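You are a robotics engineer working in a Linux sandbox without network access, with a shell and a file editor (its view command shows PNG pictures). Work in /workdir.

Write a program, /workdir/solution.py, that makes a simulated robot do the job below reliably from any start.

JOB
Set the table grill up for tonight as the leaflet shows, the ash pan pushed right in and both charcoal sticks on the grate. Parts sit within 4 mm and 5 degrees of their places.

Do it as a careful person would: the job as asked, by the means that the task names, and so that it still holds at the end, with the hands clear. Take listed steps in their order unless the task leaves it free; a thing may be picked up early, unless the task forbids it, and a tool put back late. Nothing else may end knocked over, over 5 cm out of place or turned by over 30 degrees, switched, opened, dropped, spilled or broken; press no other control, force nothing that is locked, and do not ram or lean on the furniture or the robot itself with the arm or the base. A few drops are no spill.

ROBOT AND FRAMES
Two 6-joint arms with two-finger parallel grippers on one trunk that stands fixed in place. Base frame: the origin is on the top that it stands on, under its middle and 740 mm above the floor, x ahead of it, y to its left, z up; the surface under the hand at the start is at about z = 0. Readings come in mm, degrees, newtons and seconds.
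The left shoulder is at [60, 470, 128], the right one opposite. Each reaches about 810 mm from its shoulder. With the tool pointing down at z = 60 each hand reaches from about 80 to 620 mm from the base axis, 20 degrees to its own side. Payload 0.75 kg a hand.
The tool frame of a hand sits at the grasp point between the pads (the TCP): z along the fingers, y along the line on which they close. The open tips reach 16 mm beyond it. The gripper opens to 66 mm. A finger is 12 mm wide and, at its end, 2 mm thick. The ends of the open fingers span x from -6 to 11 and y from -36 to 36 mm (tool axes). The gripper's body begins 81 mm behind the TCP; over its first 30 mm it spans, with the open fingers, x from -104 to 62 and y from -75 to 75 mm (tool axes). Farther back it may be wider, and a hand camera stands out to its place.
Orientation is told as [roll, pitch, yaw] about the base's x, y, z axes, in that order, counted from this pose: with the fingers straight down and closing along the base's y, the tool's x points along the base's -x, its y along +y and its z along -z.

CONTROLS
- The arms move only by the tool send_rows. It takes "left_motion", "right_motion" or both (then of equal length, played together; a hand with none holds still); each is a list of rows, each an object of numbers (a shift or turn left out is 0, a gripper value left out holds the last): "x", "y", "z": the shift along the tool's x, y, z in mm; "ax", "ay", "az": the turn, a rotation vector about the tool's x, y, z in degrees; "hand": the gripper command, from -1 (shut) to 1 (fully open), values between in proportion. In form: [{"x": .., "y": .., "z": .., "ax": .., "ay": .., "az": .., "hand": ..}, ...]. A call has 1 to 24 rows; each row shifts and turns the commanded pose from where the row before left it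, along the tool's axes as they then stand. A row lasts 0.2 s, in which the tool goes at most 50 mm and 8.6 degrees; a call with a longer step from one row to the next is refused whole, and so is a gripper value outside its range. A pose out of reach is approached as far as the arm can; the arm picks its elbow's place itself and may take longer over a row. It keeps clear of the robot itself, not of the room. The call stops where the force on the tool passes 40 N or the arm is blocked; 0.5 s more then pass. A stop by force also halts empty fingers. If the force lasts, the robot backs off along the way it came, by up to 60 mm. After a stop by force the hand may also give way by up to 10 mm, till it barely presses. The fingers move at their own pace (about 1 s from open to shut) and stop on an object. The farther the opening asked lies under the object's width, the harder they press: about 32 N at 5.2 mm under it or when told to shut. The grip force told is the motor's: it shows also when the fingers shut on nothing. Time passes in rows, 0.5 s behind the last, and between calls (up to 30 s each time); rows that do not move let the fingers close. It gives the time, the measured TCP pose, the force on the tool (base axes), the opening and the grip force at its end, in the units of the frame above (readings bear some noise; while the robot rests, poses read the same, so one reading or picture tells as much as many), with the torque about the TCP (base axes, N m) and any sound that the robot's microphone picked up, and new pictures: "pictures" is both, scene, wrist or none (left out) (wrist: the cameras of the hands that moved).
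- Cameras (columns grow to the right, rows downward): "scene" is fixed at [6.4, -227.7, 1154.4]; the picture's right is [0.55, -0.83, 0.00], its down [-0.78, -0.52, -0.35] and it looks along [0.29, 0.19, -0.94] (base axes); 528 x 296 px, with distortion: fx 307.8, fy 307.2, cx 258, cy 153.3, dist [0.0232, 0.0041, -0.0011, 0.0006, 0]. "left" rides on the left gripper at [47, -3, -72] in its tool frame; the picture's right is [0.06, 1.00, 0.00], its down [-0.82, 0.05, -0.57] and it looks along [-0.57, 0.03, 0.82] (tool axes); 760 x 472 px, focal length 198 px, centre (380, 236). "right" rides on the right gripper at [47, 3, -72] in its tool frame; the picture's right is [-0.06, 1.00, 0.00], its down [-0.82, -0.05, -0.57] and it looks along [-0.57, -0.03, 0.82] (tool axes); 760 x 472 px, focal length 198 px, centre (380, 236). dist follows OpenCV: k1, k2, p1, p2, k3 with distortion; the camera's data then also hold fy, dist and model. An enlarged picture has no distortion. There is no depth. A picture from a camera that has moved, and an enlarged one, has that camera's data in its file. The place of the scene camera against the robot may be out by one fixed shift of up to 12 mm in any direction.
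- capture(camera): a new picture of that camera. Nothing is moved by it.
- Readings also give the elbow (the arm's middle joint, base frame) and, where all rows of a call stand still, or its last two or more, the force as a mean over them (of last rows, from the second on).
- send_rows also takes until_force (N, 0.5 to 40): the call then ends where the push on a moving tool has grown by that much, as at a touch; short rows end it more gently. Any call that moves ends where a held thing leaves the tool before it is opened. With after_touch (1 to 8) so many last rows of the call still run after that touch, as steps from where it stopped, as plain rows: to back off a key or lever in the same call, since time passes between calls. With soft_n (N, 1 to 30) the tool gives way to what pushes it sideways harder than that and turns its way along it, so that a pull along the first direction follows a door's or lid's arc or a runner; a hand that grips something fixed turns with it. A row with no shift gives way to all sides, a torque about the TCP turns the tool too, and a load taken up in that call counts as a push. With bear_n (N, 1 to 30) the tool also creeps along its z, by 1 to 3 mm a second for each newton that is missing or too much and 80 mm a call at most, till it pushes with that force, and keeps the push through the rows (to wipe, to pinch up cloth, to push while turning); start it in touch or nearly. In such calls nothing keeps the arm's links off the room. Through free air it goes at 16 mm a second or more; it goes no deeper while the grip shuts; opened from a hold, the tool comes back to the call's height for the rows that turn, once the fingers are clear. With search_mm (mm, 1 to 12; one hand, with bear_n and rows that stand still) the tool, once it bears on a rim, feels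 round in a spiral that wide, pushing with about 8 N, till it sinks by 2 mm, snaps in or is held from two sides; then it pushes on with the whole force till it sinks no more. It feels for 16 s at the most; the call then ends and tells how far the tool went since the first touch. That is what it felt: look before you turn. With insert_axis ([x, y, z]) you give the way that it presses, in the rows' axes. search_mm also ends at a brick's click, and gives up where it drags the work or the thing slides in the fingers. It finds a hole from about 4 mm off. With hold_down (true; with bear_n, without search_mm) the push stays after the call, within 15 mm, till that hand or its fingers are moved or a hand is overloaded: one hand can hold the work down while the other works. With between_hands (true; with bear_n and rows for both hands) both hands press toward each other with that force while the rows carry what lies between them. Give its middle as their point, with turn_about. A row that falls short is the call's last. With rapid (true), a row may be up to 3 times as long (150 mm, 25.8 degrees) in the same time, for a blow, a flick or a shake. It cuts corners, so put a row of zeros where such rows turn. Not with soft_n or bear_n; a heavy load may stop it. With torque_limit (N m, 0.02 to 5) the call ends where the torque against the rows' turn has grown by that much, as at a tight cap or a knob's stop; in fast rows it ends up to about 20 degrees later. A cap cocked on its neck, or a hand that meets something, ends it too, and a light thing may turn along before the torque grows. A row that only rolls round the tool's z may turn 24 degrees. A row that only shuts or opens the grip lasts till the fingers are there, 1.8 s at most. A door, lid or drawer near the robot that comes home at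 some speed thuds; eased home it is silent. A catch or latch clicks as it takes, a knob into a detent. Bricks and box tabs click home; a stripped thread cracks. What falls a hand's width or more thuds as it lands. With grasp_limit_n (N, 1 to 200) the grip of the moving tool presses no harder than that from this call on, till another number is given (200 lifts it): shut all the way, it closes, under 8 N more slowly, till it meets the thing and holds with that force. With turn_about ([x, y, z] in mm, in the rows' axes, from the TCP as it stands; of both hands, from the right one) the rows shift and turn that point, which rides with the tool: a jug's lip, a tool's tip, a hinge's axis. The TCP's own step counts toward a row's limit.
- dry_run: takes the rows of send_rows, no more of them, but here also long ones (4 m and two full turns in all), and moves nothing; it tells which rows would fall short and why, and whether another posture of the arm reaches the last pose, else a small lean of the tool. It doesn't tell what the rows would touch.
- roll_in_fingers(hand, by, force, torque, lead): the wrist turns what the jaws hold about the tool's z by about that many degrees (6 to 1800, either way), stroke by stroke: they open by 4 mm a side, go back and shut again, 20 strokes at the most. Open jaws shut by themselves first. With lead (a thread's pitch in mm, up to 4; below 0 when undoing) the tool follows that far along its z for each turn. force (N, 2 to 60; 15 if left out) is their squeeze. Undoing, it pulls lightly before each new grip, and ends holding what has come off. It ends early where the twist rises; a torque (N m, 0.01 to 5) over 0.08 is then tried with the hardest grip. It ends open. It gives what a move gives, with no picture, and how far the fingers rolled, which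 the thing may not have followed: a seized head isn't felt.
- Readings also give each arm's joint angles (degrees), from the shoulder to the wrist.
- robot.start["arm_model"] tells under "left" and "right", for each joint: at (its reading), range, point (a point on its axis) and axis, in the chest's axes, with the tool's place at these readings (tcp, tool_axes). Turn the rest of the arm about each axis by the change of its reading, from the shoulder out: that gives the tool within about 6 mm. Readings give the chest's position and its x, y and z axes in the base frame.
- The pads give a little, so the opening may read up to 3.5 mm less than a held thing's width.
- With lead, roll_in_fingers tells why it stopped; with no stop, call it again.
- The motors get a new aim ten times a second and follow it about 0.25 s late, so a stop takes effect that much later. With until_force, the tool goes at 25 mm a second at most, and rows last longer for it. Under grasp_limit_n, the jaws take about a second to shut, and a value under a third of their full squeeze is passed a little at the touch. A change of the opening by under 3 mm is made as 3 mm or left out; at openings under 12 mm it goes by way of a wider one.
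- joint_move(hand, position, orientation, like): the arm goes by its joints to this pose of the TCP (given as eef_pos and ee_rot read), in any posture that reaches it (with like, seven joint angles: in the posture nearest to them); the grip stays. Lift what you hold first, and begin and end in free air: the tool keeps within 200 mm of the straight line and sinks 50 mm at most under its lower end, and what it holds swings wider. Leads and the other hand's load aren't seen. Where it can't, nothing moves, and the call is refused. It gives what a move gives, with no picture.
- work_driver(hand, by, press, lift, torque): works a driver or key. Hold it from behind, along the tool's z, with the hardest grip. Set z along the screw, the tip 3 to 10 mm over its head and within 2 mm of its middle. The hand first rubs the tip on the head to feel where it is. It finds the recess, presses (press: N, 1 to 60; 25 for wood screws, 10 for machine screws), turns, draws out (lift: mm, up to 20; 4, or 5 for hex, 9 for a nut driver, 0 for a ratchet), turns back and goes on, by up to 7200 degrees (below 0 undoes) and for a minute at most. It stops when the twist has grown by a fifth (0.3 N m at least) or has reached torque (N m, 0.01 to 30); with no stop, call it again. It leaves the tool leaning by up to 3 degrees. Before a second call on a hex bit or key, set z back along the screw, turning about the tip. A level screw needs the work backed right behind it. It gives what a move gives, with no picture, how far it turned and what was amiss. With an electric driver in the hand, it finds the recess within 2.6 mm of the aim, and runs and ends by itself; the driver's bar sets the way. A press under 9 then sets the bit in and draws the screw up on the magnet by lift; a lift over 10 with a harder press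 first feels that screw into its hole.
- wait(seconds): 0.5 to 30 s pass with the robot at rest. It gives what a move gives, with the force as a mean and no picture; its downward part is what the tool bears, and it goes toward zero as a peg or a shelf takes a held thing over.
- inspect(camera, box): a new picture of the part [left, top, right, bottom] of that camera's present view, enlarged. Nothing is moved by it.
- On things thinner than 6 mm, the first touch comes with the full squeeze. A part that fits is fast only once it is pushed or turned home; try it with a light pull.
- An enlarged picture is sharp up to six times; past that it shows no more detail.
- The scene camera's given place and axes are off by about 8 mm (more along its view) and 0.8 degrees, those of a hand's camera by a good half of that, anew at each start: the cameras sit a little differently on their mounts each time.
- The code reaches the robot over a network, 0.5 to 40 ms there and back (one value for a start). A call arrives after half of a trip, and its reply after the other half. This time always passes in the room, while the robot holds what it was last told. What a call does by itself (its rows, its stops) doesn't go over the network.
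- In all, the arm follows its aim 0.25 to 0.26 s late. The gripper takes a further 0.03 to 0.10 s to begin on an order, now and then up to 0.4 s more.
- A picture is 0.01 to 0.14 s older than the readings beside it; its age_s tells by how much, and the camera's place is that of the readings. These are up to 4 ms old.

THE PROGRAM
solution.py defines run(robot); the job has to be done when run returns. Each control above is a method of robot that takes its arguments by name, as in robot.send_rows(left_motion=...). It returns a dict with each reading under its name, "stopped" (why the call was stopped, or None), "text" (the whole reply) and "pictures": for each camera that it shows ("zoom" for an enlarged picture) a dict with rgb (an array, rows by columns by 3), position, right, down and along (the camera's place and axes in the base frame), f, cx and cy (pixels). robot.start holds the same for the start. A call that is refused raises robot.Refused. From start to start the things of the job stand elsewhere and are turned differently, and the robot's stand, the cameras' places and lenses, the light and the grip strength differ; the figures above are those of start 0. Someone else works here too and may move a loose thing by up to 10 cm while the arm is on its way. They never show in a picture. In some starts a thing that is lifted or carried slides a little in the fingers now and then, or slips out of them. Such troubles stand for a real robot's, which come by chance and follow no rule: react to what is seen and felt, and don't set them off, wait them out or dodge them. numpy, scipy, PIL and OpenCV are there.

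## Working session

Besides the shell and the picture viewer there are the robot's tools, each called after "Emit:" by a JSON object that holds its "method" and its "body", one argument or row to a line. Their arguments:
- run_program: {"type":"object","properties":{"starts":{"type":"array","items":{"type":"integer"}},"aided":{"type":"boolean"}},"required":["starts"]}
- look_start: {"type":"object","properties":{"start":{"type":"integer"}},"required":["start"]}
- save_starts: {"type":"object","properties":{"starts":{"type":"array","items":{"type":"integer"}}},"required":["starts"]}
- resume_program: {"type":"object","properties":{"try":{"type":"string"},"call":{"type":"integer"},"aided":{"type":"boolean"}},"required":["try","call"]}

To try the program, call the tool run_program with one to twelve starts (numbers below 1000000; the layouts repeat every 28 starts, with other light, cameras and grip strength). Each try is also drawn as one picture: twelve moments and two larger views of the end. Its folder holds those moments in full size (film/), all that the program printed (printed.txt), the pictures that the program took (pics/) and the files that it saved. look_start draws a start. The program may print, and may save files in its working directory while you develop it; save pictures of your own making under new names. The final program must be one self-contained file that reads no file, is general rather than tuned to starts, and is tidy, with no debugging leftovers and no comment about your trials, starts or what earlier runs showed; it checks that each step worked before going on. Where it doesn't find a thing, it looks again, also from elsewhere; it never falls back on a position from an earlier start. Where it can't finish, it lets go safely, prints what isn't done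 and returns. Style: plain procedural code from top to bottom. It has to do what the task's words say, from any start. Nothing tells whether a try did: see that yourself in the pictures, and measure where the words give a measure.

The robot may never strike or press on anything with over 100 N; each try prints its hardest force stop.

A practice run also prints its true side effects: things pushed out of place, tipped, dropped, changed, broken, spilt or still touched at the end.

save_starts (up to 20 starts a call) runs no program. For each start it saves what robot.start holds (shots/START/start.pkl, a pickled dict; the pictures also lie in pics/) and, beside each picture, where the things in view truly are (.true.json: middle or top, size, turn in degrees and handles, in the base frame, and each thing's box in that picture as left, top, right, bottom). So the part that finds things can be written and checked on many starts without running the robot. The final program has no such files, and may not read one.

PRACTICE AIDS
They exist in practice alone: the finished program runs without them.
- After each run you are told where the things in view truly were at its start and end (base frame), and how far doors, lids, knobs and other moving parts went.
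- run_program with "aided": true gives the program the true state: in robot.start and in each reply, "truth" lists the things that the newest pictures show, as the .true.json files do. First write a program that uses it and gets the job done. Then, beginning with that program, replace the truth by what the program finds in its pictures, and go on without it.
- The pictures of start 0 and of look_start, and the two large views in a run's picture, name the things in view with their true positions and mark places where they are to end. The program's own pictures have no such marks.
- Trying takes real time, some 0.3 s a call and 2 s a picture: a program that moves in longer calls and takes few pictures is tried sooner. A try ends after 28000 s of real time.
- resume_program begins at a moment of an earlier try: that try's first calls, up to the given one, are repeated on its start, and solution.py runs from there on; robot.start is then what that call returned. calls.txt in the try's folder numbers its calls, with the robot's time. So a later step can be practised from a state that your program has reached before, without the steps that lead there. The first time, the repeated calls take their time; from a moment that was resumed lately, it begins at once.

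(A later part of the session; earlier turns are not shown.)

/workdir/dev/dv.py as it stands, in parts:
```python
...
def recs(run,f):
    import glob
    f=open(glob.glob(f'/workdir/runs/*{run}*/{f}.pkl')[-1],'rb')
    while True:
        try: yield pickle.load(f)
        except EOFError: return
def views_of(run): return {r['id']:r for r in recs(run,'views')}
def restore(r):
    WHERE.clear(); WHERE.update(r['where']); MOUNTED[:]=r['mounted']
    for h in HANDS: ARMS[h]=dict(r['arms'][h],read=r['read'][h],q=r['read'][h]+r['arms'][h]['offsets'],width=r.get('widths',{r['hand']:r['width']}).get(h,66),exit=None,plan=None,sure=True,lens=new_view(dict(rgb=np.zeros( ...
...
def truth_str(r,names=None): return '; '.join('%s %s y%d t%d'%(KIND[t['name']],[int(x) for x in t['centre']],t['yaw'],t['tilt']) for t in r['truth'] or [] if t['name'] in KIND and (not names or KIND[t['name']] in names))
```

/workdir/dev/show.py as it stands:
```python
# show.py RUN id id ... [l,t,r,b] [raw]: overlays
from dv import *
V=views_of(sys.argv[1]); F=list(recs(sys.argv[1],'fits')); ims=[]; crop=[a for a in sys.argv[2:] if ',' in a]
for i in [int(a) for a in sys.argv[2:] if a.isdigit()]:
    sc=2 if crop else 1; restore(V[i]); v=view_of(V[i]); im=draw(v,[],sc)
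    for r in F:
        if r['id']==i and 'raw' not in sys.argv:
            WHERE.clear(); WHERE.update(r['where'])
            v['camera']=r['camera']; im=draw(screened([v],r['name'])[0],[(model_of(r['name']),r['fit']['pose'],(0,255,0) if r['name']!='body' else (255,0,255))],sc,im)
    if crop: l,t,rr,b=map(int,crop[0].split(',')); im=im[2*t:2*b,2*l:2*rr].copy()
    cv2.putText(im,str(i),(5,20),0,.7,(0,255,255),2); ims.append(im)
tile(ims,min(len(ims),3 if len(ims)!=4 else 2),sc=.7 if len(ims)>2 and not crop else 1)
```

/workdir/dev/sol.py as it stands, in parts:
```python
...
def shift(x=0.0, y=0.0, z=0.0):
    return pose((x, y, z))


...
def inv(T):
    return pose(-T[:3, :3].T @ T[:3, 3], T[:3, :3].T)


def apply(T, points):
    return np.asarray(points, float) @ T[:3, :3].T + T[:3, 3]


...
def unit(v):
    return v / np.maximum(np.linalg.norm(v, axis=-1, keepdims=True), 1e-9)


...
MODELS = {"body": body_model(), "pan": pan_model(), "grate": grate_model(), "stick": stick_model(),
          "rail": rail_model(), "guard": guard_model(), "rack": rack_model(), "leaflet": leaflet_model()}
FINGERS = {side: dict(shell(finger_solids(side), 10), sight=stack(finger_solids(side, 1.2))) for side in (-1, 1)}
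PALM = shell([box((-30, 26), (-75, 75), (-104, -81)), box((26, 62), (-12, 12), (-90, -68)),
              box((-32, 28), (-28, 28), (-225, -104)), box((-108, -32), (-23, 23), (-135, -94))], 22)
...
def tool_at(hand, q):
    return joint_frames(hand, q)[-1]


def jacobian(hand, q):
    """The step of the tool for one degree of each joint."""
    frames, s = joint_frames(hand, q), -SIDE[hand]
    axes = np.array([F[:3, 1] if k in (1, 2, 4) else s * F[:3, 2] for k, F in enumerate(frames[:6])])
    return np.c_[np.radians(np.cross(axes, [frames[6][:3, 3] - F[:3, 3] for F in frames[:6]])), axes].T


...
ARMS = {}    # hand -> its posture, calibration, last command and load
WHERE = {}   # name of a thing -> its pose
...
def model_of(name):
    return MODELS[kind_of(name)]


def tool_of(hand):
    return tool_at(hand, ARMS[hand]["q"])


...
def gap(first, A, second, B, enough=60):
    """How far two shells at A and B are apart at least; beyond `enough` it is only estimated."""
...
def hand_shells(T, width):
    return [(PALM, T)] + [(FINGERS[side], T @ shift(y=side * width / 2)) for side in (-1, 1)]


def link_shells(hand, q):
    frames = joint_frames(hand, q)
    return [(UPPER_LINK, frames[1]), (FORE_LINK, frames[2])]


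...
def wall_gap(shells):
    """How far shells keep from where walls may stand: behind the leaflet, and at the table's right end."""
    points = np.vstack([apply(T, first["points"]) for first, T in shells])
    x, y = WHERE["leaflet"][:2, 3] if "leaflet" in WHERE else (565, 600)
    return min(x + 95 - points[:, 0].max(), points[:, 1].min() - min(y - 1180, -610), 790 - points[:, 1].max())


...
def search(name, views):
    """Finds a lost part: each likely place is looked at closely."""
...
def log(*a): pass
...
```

View /tmp/m1.png

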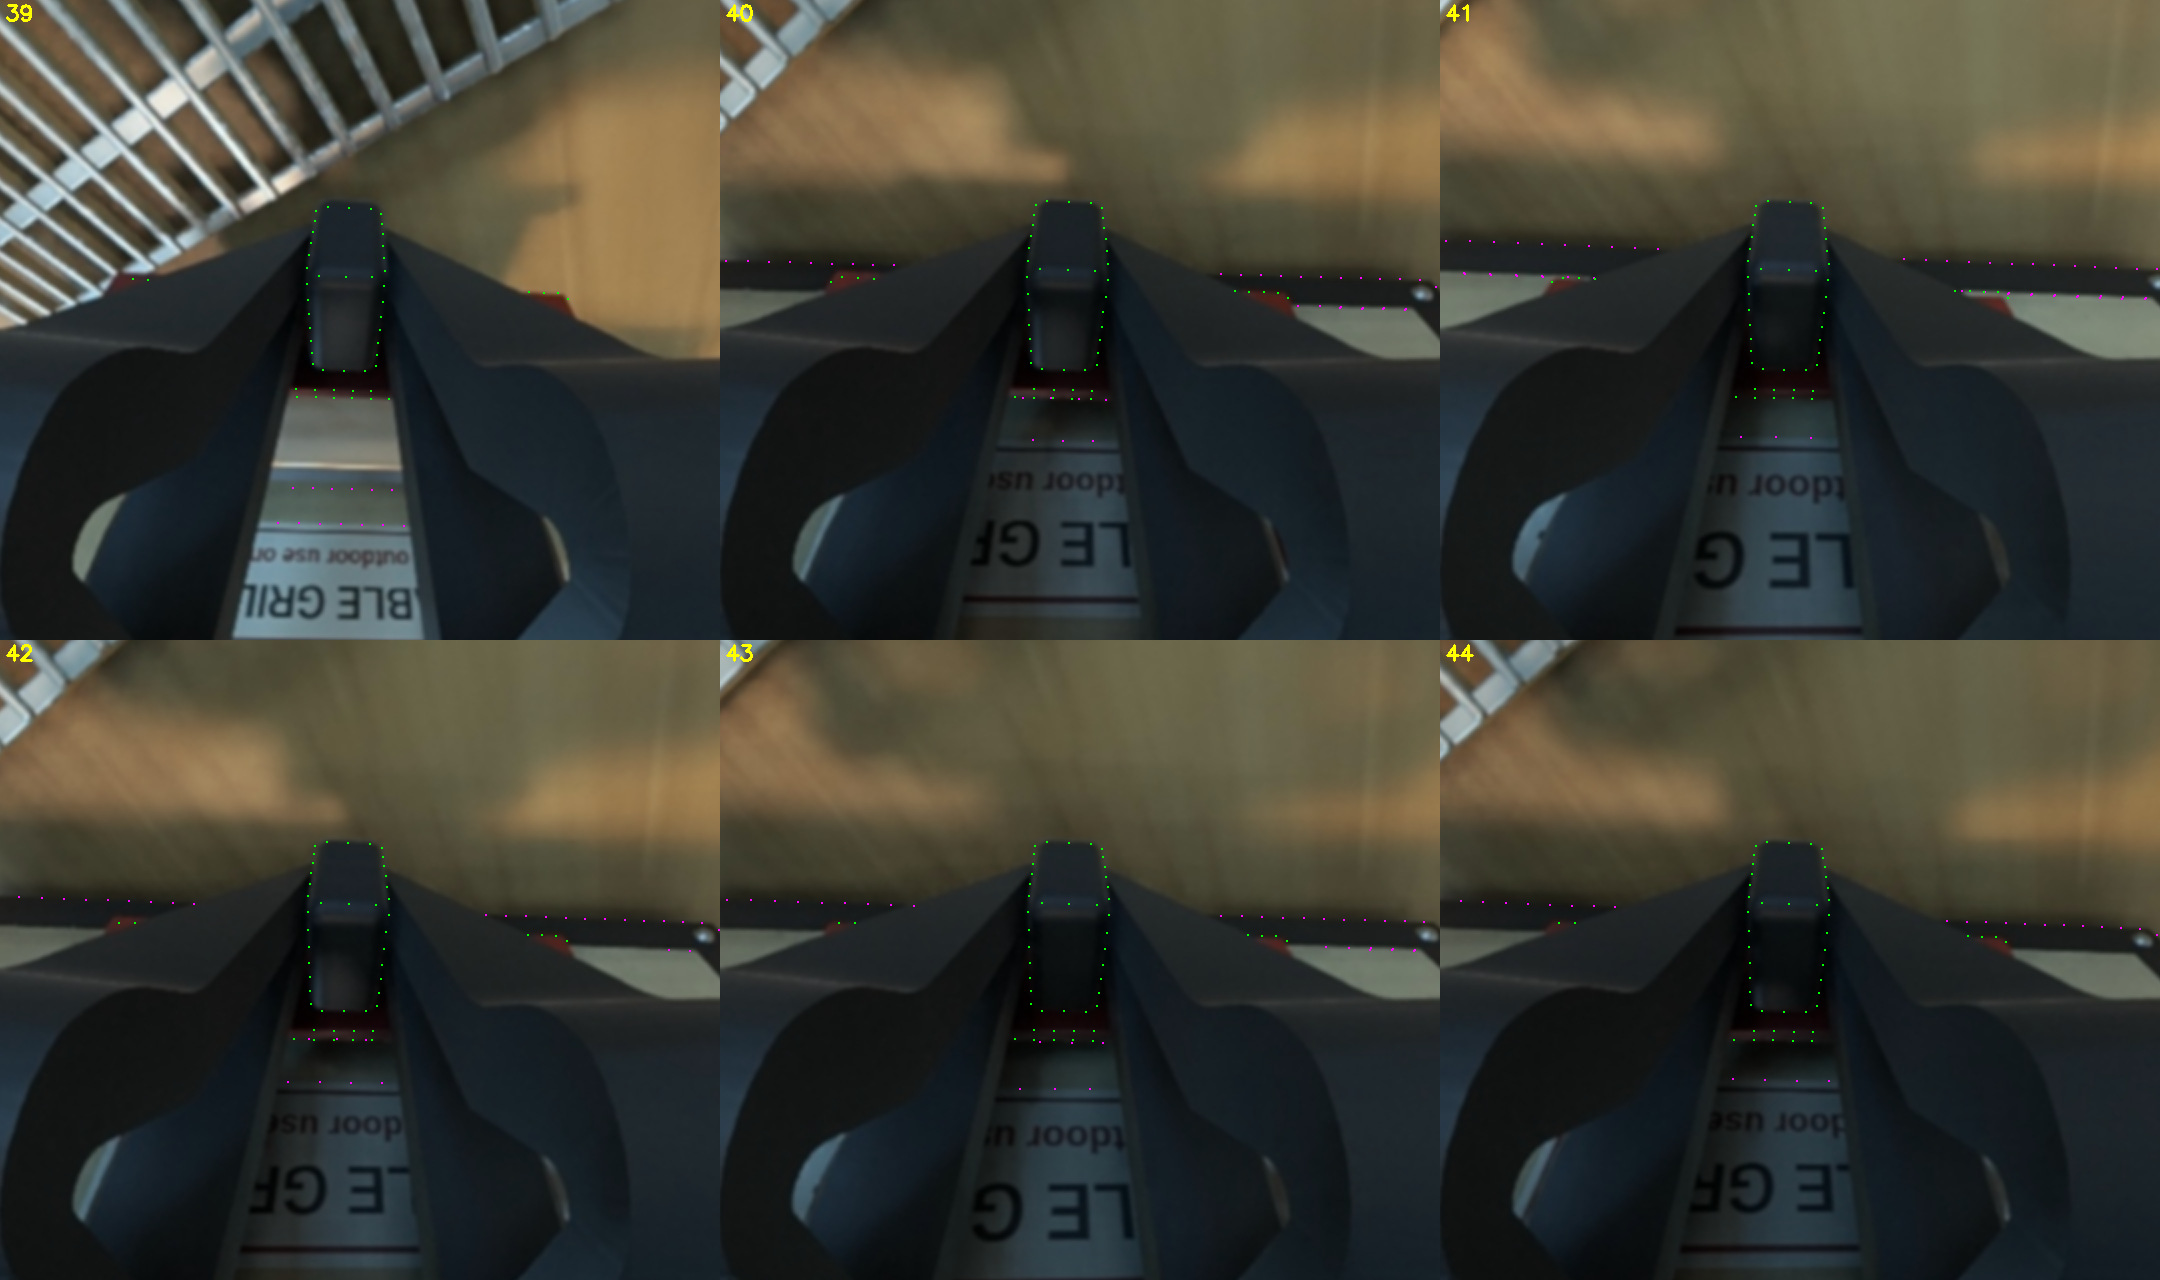

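```bash
cd /workdir/dev; export OMP_NUM_THREADS=1 OPENBLAS_NUM_THREADS=1; python3 - <<'E'
from dv import *
def parts(T,w): return dict(palm=(PALM,T),f1=(FINGERS[-1],T@shift(y=-w/2)),f2=(FINGERS[1],T@shift(y=w/2)))
F=list(recs('025_start118','fits'))
for r in F:
    if r['tag']=='load' and r['id'] in (40,41,43,45,47,49,51,53,55):
        B=r['where']['body']; T=r['tool']; print(r['id'],'tool in body',(inv(B)@T)[:3,3],'z',(inv(B)@T)[:3,2],'x',(inv(B)@T)[:3,0],{k:round(float(gap(s,A,MODELS['body'],B)),1) for k,(s,A) in parts(T,14).items()},'cam',apply(inv(B),r['camera'][:3,3]))
V=views_of('025_start143')
for i in (34,47,60):
    restore(V[i]); B=WHERE['body']; T=tool_of(V[i]['hand']); print(i,(inv(B)@T)[:3,3],'z',(inv(B)@T)[:3,2],'x',(inv(B)@T)[:3,0],V[i]['width'],{k:round(float(gap(s,A,MODELS['body'],B)),1) for k,(s,A) in parts(T,V[i]['width']).items()}, ARMS['right']['q'])
for run,calls in (('025_start126',(312,313,315)),):
    V=views_of(run); restore(V[91])
    for d in recs(run,'drives'):
        if d['call'] in calls:
            h=d['hand']; q=d['read']+ARMS[h]['offsets']; T=tool_at(h,q); print(d['call'],T[:3,3],T[:3,2],T[:3,0],q)
            for n,P in WHERE.items():
                g={k:round(float(gap(s,A,model_of(n),P)),1) for k,(s,A) in dict(parts(T,26),fore=link_shells(h,q)[1]).items()}
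                if min(g.values())<25: print('  ',n,g, (inv(P)@T)[:3,3])
            print('  wall',wall_gap(hand_shells(T,26)), truth_str(V[91],['leaflet','rail','body']))
E
python3 show.py 025_start143 34 47 raw; cp /tmp/m.png /tmp/m1.png; python3 show.py 025_start126 90 91 ; python3 -c "
import cv2,numpy as np; cv2.imwrite('/tmp/m.png',np.vstack([cv2.imread('/tmp/m1.png'),cv2.imread('/tmp/m.png')]))"
```

```text
40 tool in body [  -0.15 -107.31   55.85] z [-0.    0.16 -0.99] x [-0.03 -0.99 -0.16] {'palm': 15.6, 'f1': 15.3, 'f2': 14.1} cam [  -1.24 -160.16  113.76]
41 tool in body [ -1.19 -95.41  50.64] z [-0.02  0.13 -0.99] x [-0.01 -0.99 -0.13] {'palm': 8.6, 'f1': 1.8, 'f2': 1.6} cam [  -0.41 -146.74  109.91]
43 tool in body [ -1.53 -98.39  50.39] z [-0.03  0.08 -1.  ] x [-0.01 -1.   -0.08] {'palm': 6.4, 'f1': 2.3, 'f2': 2.1} cam [   0.   -146.63  112.19]
45 tool in body [ -1.91 -98.62  50.79] z [-0.03  0.08 -1.  ] x [-0.01 -1.   -0.08] {'palm': 6.9, 'f1': 2.4, 'f2': 2.2} cam [  -0.53 -146.67  112.74]
47 tool in body [ -0.31 -98.5   50.18] z [-0.03  0.08 -1.  ] x [-0.01 -1.   -0.08] {'palm': 6.3, 'f1': 2.3, 'f2': 2.1} cam [   1.06 -146.6   112.08]
49 tool in body [  0.56 -99.1   50.27] z [-0.02  0.07 -1.  ] x [-0.01 -1.   -0.07] {'palm': 6.3, 'f1': 2.4, 'f2': 2.3} cam [   1.73 -146.63  112.62]
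51 tool in body [ -2.56 -99.08  51.18] z [-0.02  0.07 -1.  ] x [-0.01 -1.   -0.07] {'palm': 7.4, 'f1': 2.4, 'f2': 2.2} cam [  -1.49 -146.55  113.57]
53 tool in body [ -2.04 -98.79  55.62] z [-0.03  0.07 -1.  ] x [-0.01 -1.   -0.07] {'palm': 10.7, 'f1': 2.3, 'f2': 2.2} cam [  -0.16 -146.58  117.75]
55 tool in body [ -2.34 -98.37  48.38] z [-0.03  0.08 -1.  ] x [-0.01 -1.   -0.08] {'palm': 4.3, 'f1': 2.2, 'f2': 2.0} cam [  -0.77 -146.55  110.22]
34 [ 88.63  64.4  138.47] z [-0.64  0.   -0.77] x [-0.77  0.    0.64] 49.9 {'palm': 48.8, 'f1': 8.8, 'f2': 13.7} [  66.85   38.59   57.79  -38.12   67.73 -107.56]
47 [ 76.28  64.27 118.15] z [-0.65 -0.   -0.76] x [-0.76  0.02  0.65] 49.7 {'palm': 30.6, 'f1': -0.2, 'f2': 14.0} [  65.79   40.45   58.55  -39.1    64.64 -105.63]
60 [ 76.4   64.74 118.11] z [-0.65 -0.   -0.76] x [-0.76  0.01  0.65] 49.7 {'palm': 30.5, 'f1': -0.3, 'f2': 14.5} [  66.03   41.23   57.08  -38.99   65.82 -105.55]
312 [609.88 107.48  38.12] [ 0.25 -0.36 -0.9 ] [-0.82 -0.57 -0.01] [30.27 54.97 41.48 11.96 60.17 61.01]
   rail 2 {'palm': 78.8, 'f1': 13.4, 'f2': 2.3, 'fore': 158.1} [ 2.93  2.62 37.1 ]
  wall 20.185985391031977 body [385, 172, 73] y-91 t0; rail [349, 172, 124] y-91 t0; rail [612, 99, 7] y-146 t0
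313 [613.35 105.47  36.41] [ 0.27 -0.37 -0.89] [-0.82 -0.57 -0.01] [30.25 55.11 41.89 12.25 58.37 60.99]
   rail 2 {'palm': 75.9, 'f1': 13.0, 'f2': 0.2, 'fore': 153.6} [ 4.63 -1.   35.38]
  wall 18.824085779916686 body [385, 172, 73] y-91 t0; rail [349, 172, 124] y-91 t0; rail [612, 99, 7] y-146 t0
315 [613.27 105.27  36.13] [ 0.27 -0.37 -0.89] [-0.82 -0.58 -0.01] [30.28 55.31 41.52 12.18 58.69 61.2 ]
   rail 2 {'palm': 75.8, 'f1': 12.9, 'f2': -0.1, 'fore': 154.0} [ 4.45 -1.12 35.09]
  wall 18.75305655149475 body [385, 172, 73] y-91 t0; rail [349, 172, 124] y-91 t0; rail [612, 99, 7] y-146 t0
```

View /tmp/m.png

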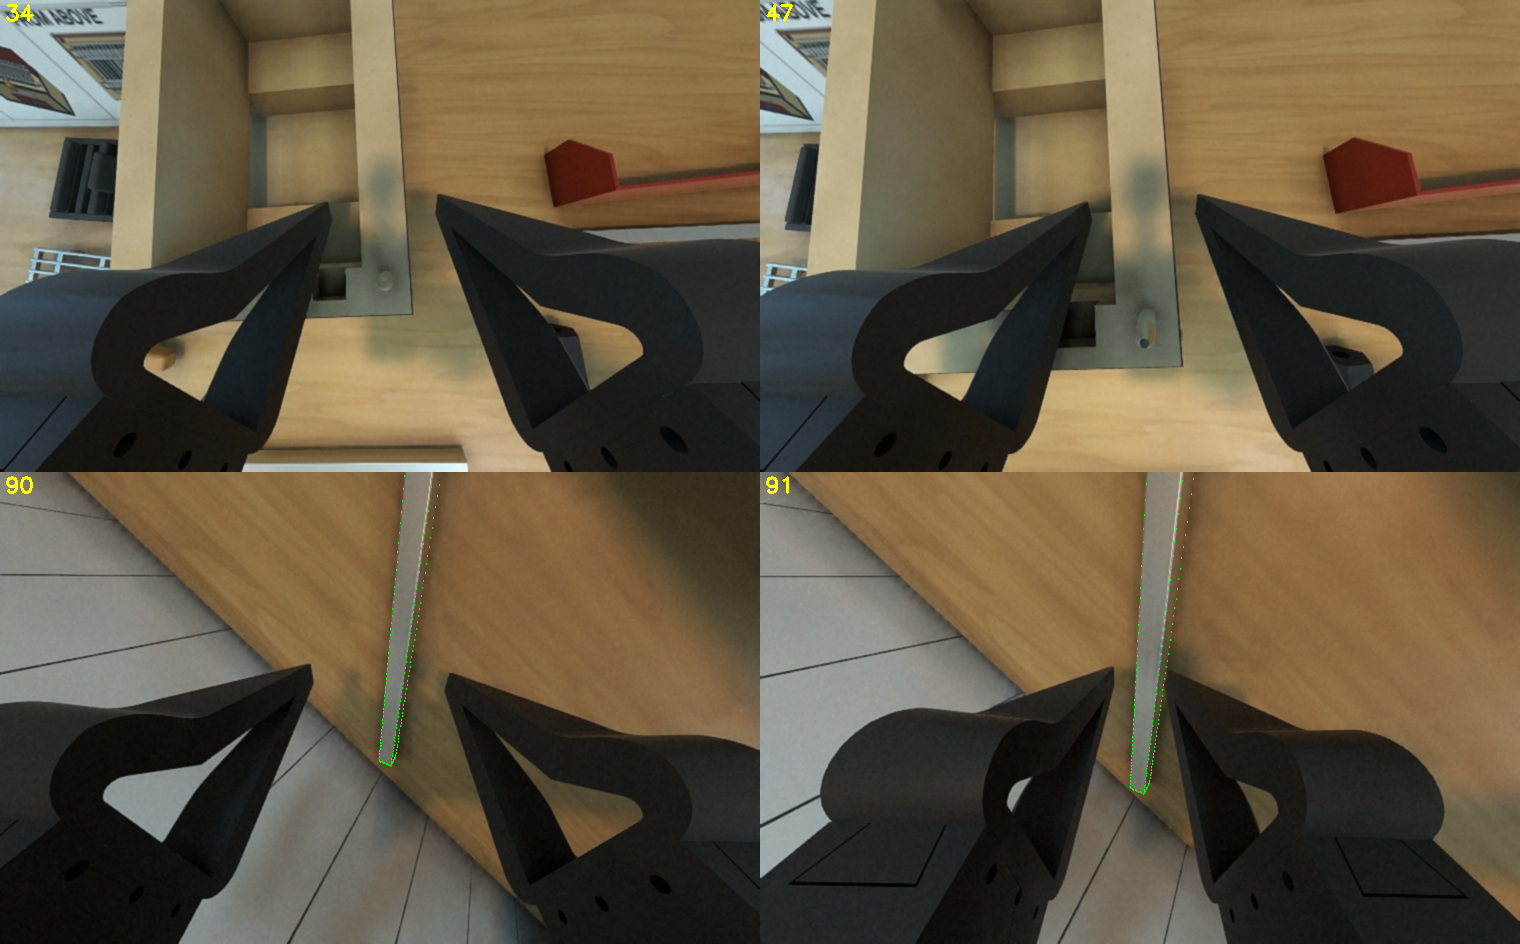

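```bash
cd /workdir/runs; sed -n '9,33p;106,200p' 025_start143/log.txt | grep -v "ease\|observe" | cut -c1-130
```

```text
47 t129 tow plan 12 [501.9 107.7] 177 [360.  10.] 180
47 t129 aside rail 2 ('left', (0, 0), array([ 0.,  0., -1.]), array([181.7,  67.9]))
57 t175 shut rail 2 [-1.3  0.6 -0.9] 13.3
60 t178 load rail 2 #20 0.85/0.81/150 [ 0.  0.  0. -0.  0. -0.]
62 t183 load rail 2 #21 0.80/0.77/149 [ 0.1  0.1  0.  -0.  -0.  -0. ]
79 t209 shut body [ 0.2 -0.1 -1. ] 21.8
80 t211 tow [-17.2 -22.7   0.7  -0.4   0.3  -2.1] [22.8 -8.1 -5.7]
81 t213 tow [-27.5 -43.2   0.6  -1.3   0.6  -6.1] [18.   4.  -1.7]
82 t215 STOP stopped in row 5 (left hand): the arm was blocked; the commanded pose is now the measured one time: 214.6 | left_eef_
88 t221 towed [89.5 76.6 -0.3 -0.2 -0.1  5.2] [ 1.6 -0.6  0.   0.   0.  -0.6]
228 t515 tow plan 17 [481.3 102.3] -177 [360.  10.] 165
228 t515 aside rail 2 ('left', (0, 0), array([ 0.,  0., -1.]), array([165.7,  80.2]))
239 t537 shut rail 2 [-1.5  0.3  0.4] 13.3
242 t541 load rail 2 #74 0.77/0.74/149 [ 0.   0.3 -0.  -0.   0.1  0.1]
244 t544 load rail 2 #75 0.83/0.79/148 [ 0.1  0.1  0.1 -0.   0.  -0. ]
260 t567 shut body [ 1.   0.6 -0.5] 21.8
261 t569 tow [-21.6 -18.1   1.8  -1.3  -0.1  -1.2] [-4.1 21.4 -4. ]
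262 t571 tow [-41.4 -27.2   2.1  -2.2   0.9  -5.2] [ 3.  22.7 -2.7]
263 t573 STOP stopped in row 7 (left hand): the arm was blocked; the commanded pose is now the measured one time: 572.8 | left_eef
269 t579 towed [85.  74.2  0.9 -0.1  0.   7.1] [-0.  -4.2  0.   0.   0.  -1. ]
269 t579 tow plan 7 [462.7  82.3] -172 [360.  10.] 165
278 t590 shut body [-0.1 -0.4  0.1] 21.8
279 t591 tow [-22.1 -17.1   0.7   0.7   0.5  -3.7] [ 19.9 -22.6  -2.3]
280 t593 tow [-36.6 -27.8   0.8  -0.1   0.7  -6.1] [ 21.6 -14.2  -5.7]
281 t595 STOP stopped in row 7 (left hand): the arm was blocked; the commanded pose is now the measured one time: 595.3 | left_eef
287 t601 towed [83.2 56.2  1.1 -0.1  0.2 18.3] [ 0.2 -1.9  0.   0.   0.  -1. ]
287 t601 tow plan 12 [450.2  71.1] -179 [360.  10.] 165
296 t612 shut body [-0.3 -0.5 -1.4] 21.8
297 t613 tow [-22.6 -14.8   1.6   0.6   0.5  -3.1] [ 19.5 -23.1  -3.8]
298 t616 tow [-36.3 -24.7   1.7  -0.2   0.8  -5.6] [ 23.1 -14.3  -3.7]
299 t618 STOP stopped in row 8 (left hand): the arm was blocked; the commanded pose is now the measured one time: 617.5 | left_eef
305 t624 towed [82.9 46.7  1.5 -0.1  0.2 17. ] [ 1.1 -2.7  0.   0.   0.  -1.5]
305 t624 tow plan 12 [431.  62.] 173 [360.  10.] 165
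314 t636 shut body [ 0.5 -0.   0. ] 21.8
315 t638 tow [-17.2 -10.4   0.9  -0.8   0.3  -0.8] [ 0.3 17.2 -6.3]
316 t639 tow [-34.1 -20.1   1.   -2.1   1.2  -2.6] [ 4.9 23.9 -3.8]
317 t642 STOP stopped in row 8 (left hand): the arm was blocked; the commanded pose is now the measured one time: 641.7 | left_eef
323 t648 towed [66.4 44.4  0.9 -0.  -0.   5.3] [-1.1 -5.3  0.   0.   0.  -1.3]
323 t648 tow plan 12 [413.4  53. ] 177 [360.  10.] 165
337 t672 shut body [-0.9 -0.3  0.3] 21.8
338 t673 tow [-9.2 -0.7  1.  -0.5  0.7 -0.3] [19.8 28.8 -0.8]
339 t674 tow [-11.3   7.8   1.1  -0.6   0.9   2. ] [22.3 26.5 -2.3]
340 t675 tow [-14.7   9.1   0.7  -0.3   1.    2.6] [23.4 22.3 -3. ]
341 t676 tow [-16.1  10.3   0.7   0.1   1.3   3.8] [23.2 18.8 -4.2]
342 t678 tow [-14.2  10.4   0.5   0.3   1.5   5.4] [24.5 18.2 -2.6]
343 t678 tow [-11.9  10.3   0.2   0.9   1.1   6.3] [  0.3 -26.9  -4. ]
344 t680 tow [-8.   4.9  0.2  0.9  0.8  7.3] [ -3.2 -31.9  -2.3]
350 t686 towed [16.8 -8.5 -0.8  0.1  0.1 -7.9] [-0.3  1.8  0.   0.   0.  -0.5]
350 t686 tow plan 7 [386.3  18.8] 158 [360.  10.] 165
364 t709 shut body [ 0.9 -0.6 -1.4] 21.8
365 t710 tow [-5.8 -1.4  0.   0.3  0.7  0.9] [ 20.3 -21.7   0.4]
366 t711 tow [-9.6 -5.1  0.1  0.4  0.8  0.7] [ 23.8 -20.6  -1.3]
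367 t712 tow [-11.3 -10.6  -0.1   0.2   1.1  -0.3] [ 24.2 -17.4  -0.8]
368 t713 tow [-12.7 -12.4   0.3  -0.5   0.6  -1.1] [21.6 -9.7 -1.2]
369 t714 tow [-7.7 -8.8 -0.7 -1.2  0.9 -3.8] [13.  -1.1 -1.5]
370 t715 tow [-7.9 -7.9 -1.4 -1.5  0.7 -3.8] [-10.7  32.6   0.7]
371 t716 tow [-7.9 -7.7 -1.6 -1.6  0.7 -3.8] [-7.1 30.8  1.6]
377 t723 towed [11.2  7.7  0.8 -0.4 -0.1  3.1] [-1.2 -2.9  0.   0.   0.  -0.6]
```

```bash
cd /workdir/dev; export OMP_NUM_THREADS=1 OPENBLAS_NUM_THREADS=1; python3 - <<'E'
from dv import *
import glob,os,re
np.set_printoptions(precision=1,suppress=True,linewidth=200)
for run in sorted(glob.glob('/workdir/runs/02[2-5]_*')):
    try: L=open(run+'/log.txt').read().split('\n')
    except: continue
    run=os.path.basename(run); D=None; cur=[]
    for l in L:
        if 'shut body' in l: cur=[]; blocked=False
        if re.search(r' tow \[',l): cur.append(int(l.split()[0]))
        if 'STOP' in l: blocked=True
        if 'towed' in l and cur:
            D=D or {d['call']:d for d in recs(run,'drives')}
            ds=[D[c] for c in cur]; h=ds[0]['hand']; k=min(len(ds)-1,2); d=ds[k]
            way=unit((tool_at(h,ds[0]['q'])-tool_at(h,ds[0]['start']))[:3,3]); tau=np.degrees(jacobian(h,d['read'])[:3].T@way)/1000*25
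            print(run[:3],run[9:],h[0],'BLK' if blocked else '   ','tau',tau,'lag',d['q']-d['read'],'miss',l.split('towed')[1][:16])
E
```

```text
022 101 l     tau [4.9 0.  6.7 0.8 4.7 0. ] lag [ 3.2 -0.3  0.2  0.8  1.6  1.9] miss  [-2.4  4.1 -0.1
022 101 l     tau [ 9.8 -0.6 -3.2  4.3 -2.   0. ] lag [ 3.3  0.1 -0.3  1.3 -0.5  2.7] miss  [ 5.   8.3  0.7
022 105 r     tau [ 5.4  0.4  6.1  2.7  4.1 -0. ] lag [ 2.3 -0.6  0.8  1.   0.6  2. ] miss  [ 0.6 -9.5 -0.6
022 106 l BLK tau [13.7 -1.  -0.7  4.6  0.2 -0. ] lag [ 6.   0.1 -0.3  2.  -0.7  1.5] miss  [87.2 83.6  0.3
022 106 l     tau [15.  -0.4 -0.1  3.8  1.2  0. ] lag [ 6.6 -0.1  0.6  1.8 -0.5  1.6] miss  [13.7  0.3  0.2
022 106 r     tau [-1.5  0.6  6.5 -0.4  3.8 -0. ] lag [ 3.4 -0.1 -0.  -0.3  1.   0.1] miss  [14.   1.8  0.2
022 108 r     tau [ 8.1  0.   2.7  4.4  1.8 -0. ] lag [ 2.   0.3 -0.4  1.4 -0.5  0.6] miss  [ 1.4  2.  -0.2
023 112 l     tau [-6.1 -0.3 -5.7 -3.2 -3.6  0. ] lag [-0.5  0.6 -1.  -0.3 -0.9  0. ] miss  [ 2.8  4.  -0.1
023 116 r BLK tau [14.   0.1  1.7  4.2  1.5 -0. ] lag [ 5.6 -0.  -0.1  1.4  0.9  4.2] miss  [ 97.4 -65.6  -
023 116 l     tau [ 9.2 -0.3  3.5  2.6  1.5  0. ] lag [ 4.3 -0.  -0.1  0.9  0.7  0.1] miss  [28.5 16.   0.1
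023 116 r     tau [10.1  0.7  3.7  3.9  2.1  0. ] lag [ 5.3  0.  -0.2  1.6  0.5  1.2] miss  [24.2 -8.3  0.1
023 116 l     tau [-0.1 -0.1  5.6  1.4  4.1  0. ] lag [ 4.4 -0.3  0.2  1.   0.3 -0.2] miss  [23.   2.8  0.4
023 116 r     tau [-0.5  0.2  5.6 -0.2  5.  -0. ] lag [ 0.3 -0.3  0.4  0.3  1.1 -1. ] miss  [ 6.4 -0.9  0.3
023 129 l     tau [ 4.9 -0.2  6.5  0.9  4.7 -0. ] lag [ 3.1 -0.7  0.8  0.9  1.   1.2] miss  [-5.   4.   0.1
025 129 l     tau [ 3.8 -0.4  6.1  1.5  4.7  0. ] lag [ 1.8 -0.5  0.6  0.9  1.2  1.5] miss  [ 1.4  7.1 -0.1
025 143 l BLK tau [13.3 -0.7  0.7  2.6 -1.5 -0. ] lag [ 6.5 -0.1 -0.3  1.4 -0.2  0. ] miss  [89.5 76.6 -0.3
025 143 l BLK tau [14.1 -0.8 -1.4  4.2 -1.3 -0. ] lag [ 6.1 -0.8  0.8  1.6 -1.2  1.3] miss  [85.  74.2  0.9
025 143 l BLK tau [15.   0.1 -0.6  3.  -2.1  0. ] lag [ 5.8 -0.2 -0.2  0.9  0.2 -0.8] miss  [83.2 56.2  1.1
025 143 l BLK tau [14.7 -0.3 -0.6  2.8 -2.1 -0. ] lag [ 5.6 -0.4 -0.   1.1  0.4 -0.6] miss  [82.9 46.7  1.5
025 143 l BLK tau [13.6 -0.6 -1.2  4.1 -1.3  0. ] lag [ 4.9 -0.2 -0.1  1.6 -0.5  2.4] miss  [66.4 44.4  0.9
025 143 r     tau [ 6.4 -0.7  4.1  2.6  3.8  0. ] lag [ 3.  -0.4  0.3  0.8  0.9 -0. ] miss  [16.8 -8.5 -0.8
025 143 l     tau [10.9  0.6  3.   4.4  2.4 -0. ] lag [ 2.5  0.2 -0.3  0.7  1.   2.2] miss  [11.2  7.7  0.8
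025 148 l BLK tau [8.7 0.2 4.9 2.7 3.2 0. ] lag [ 7.3  0.2  0.3  1.9  0.  -0.6] miss  [89.6 31.   0.3
025 148 r     tau [ 6.2  0.2  5.6  2.6  4.2 -0. ] lag [ 3.2 -0.2  0.2  0.9  1.1 -1.5] miss  [13.4 -9.  -1.2
025 148 l     tau [6.8 1.2 6.1 2.8 4.  0. ] lag [ 2.2 -0.   0.4  0.5  0.6  1. ] miss  [10.2  5.3  0. 
```

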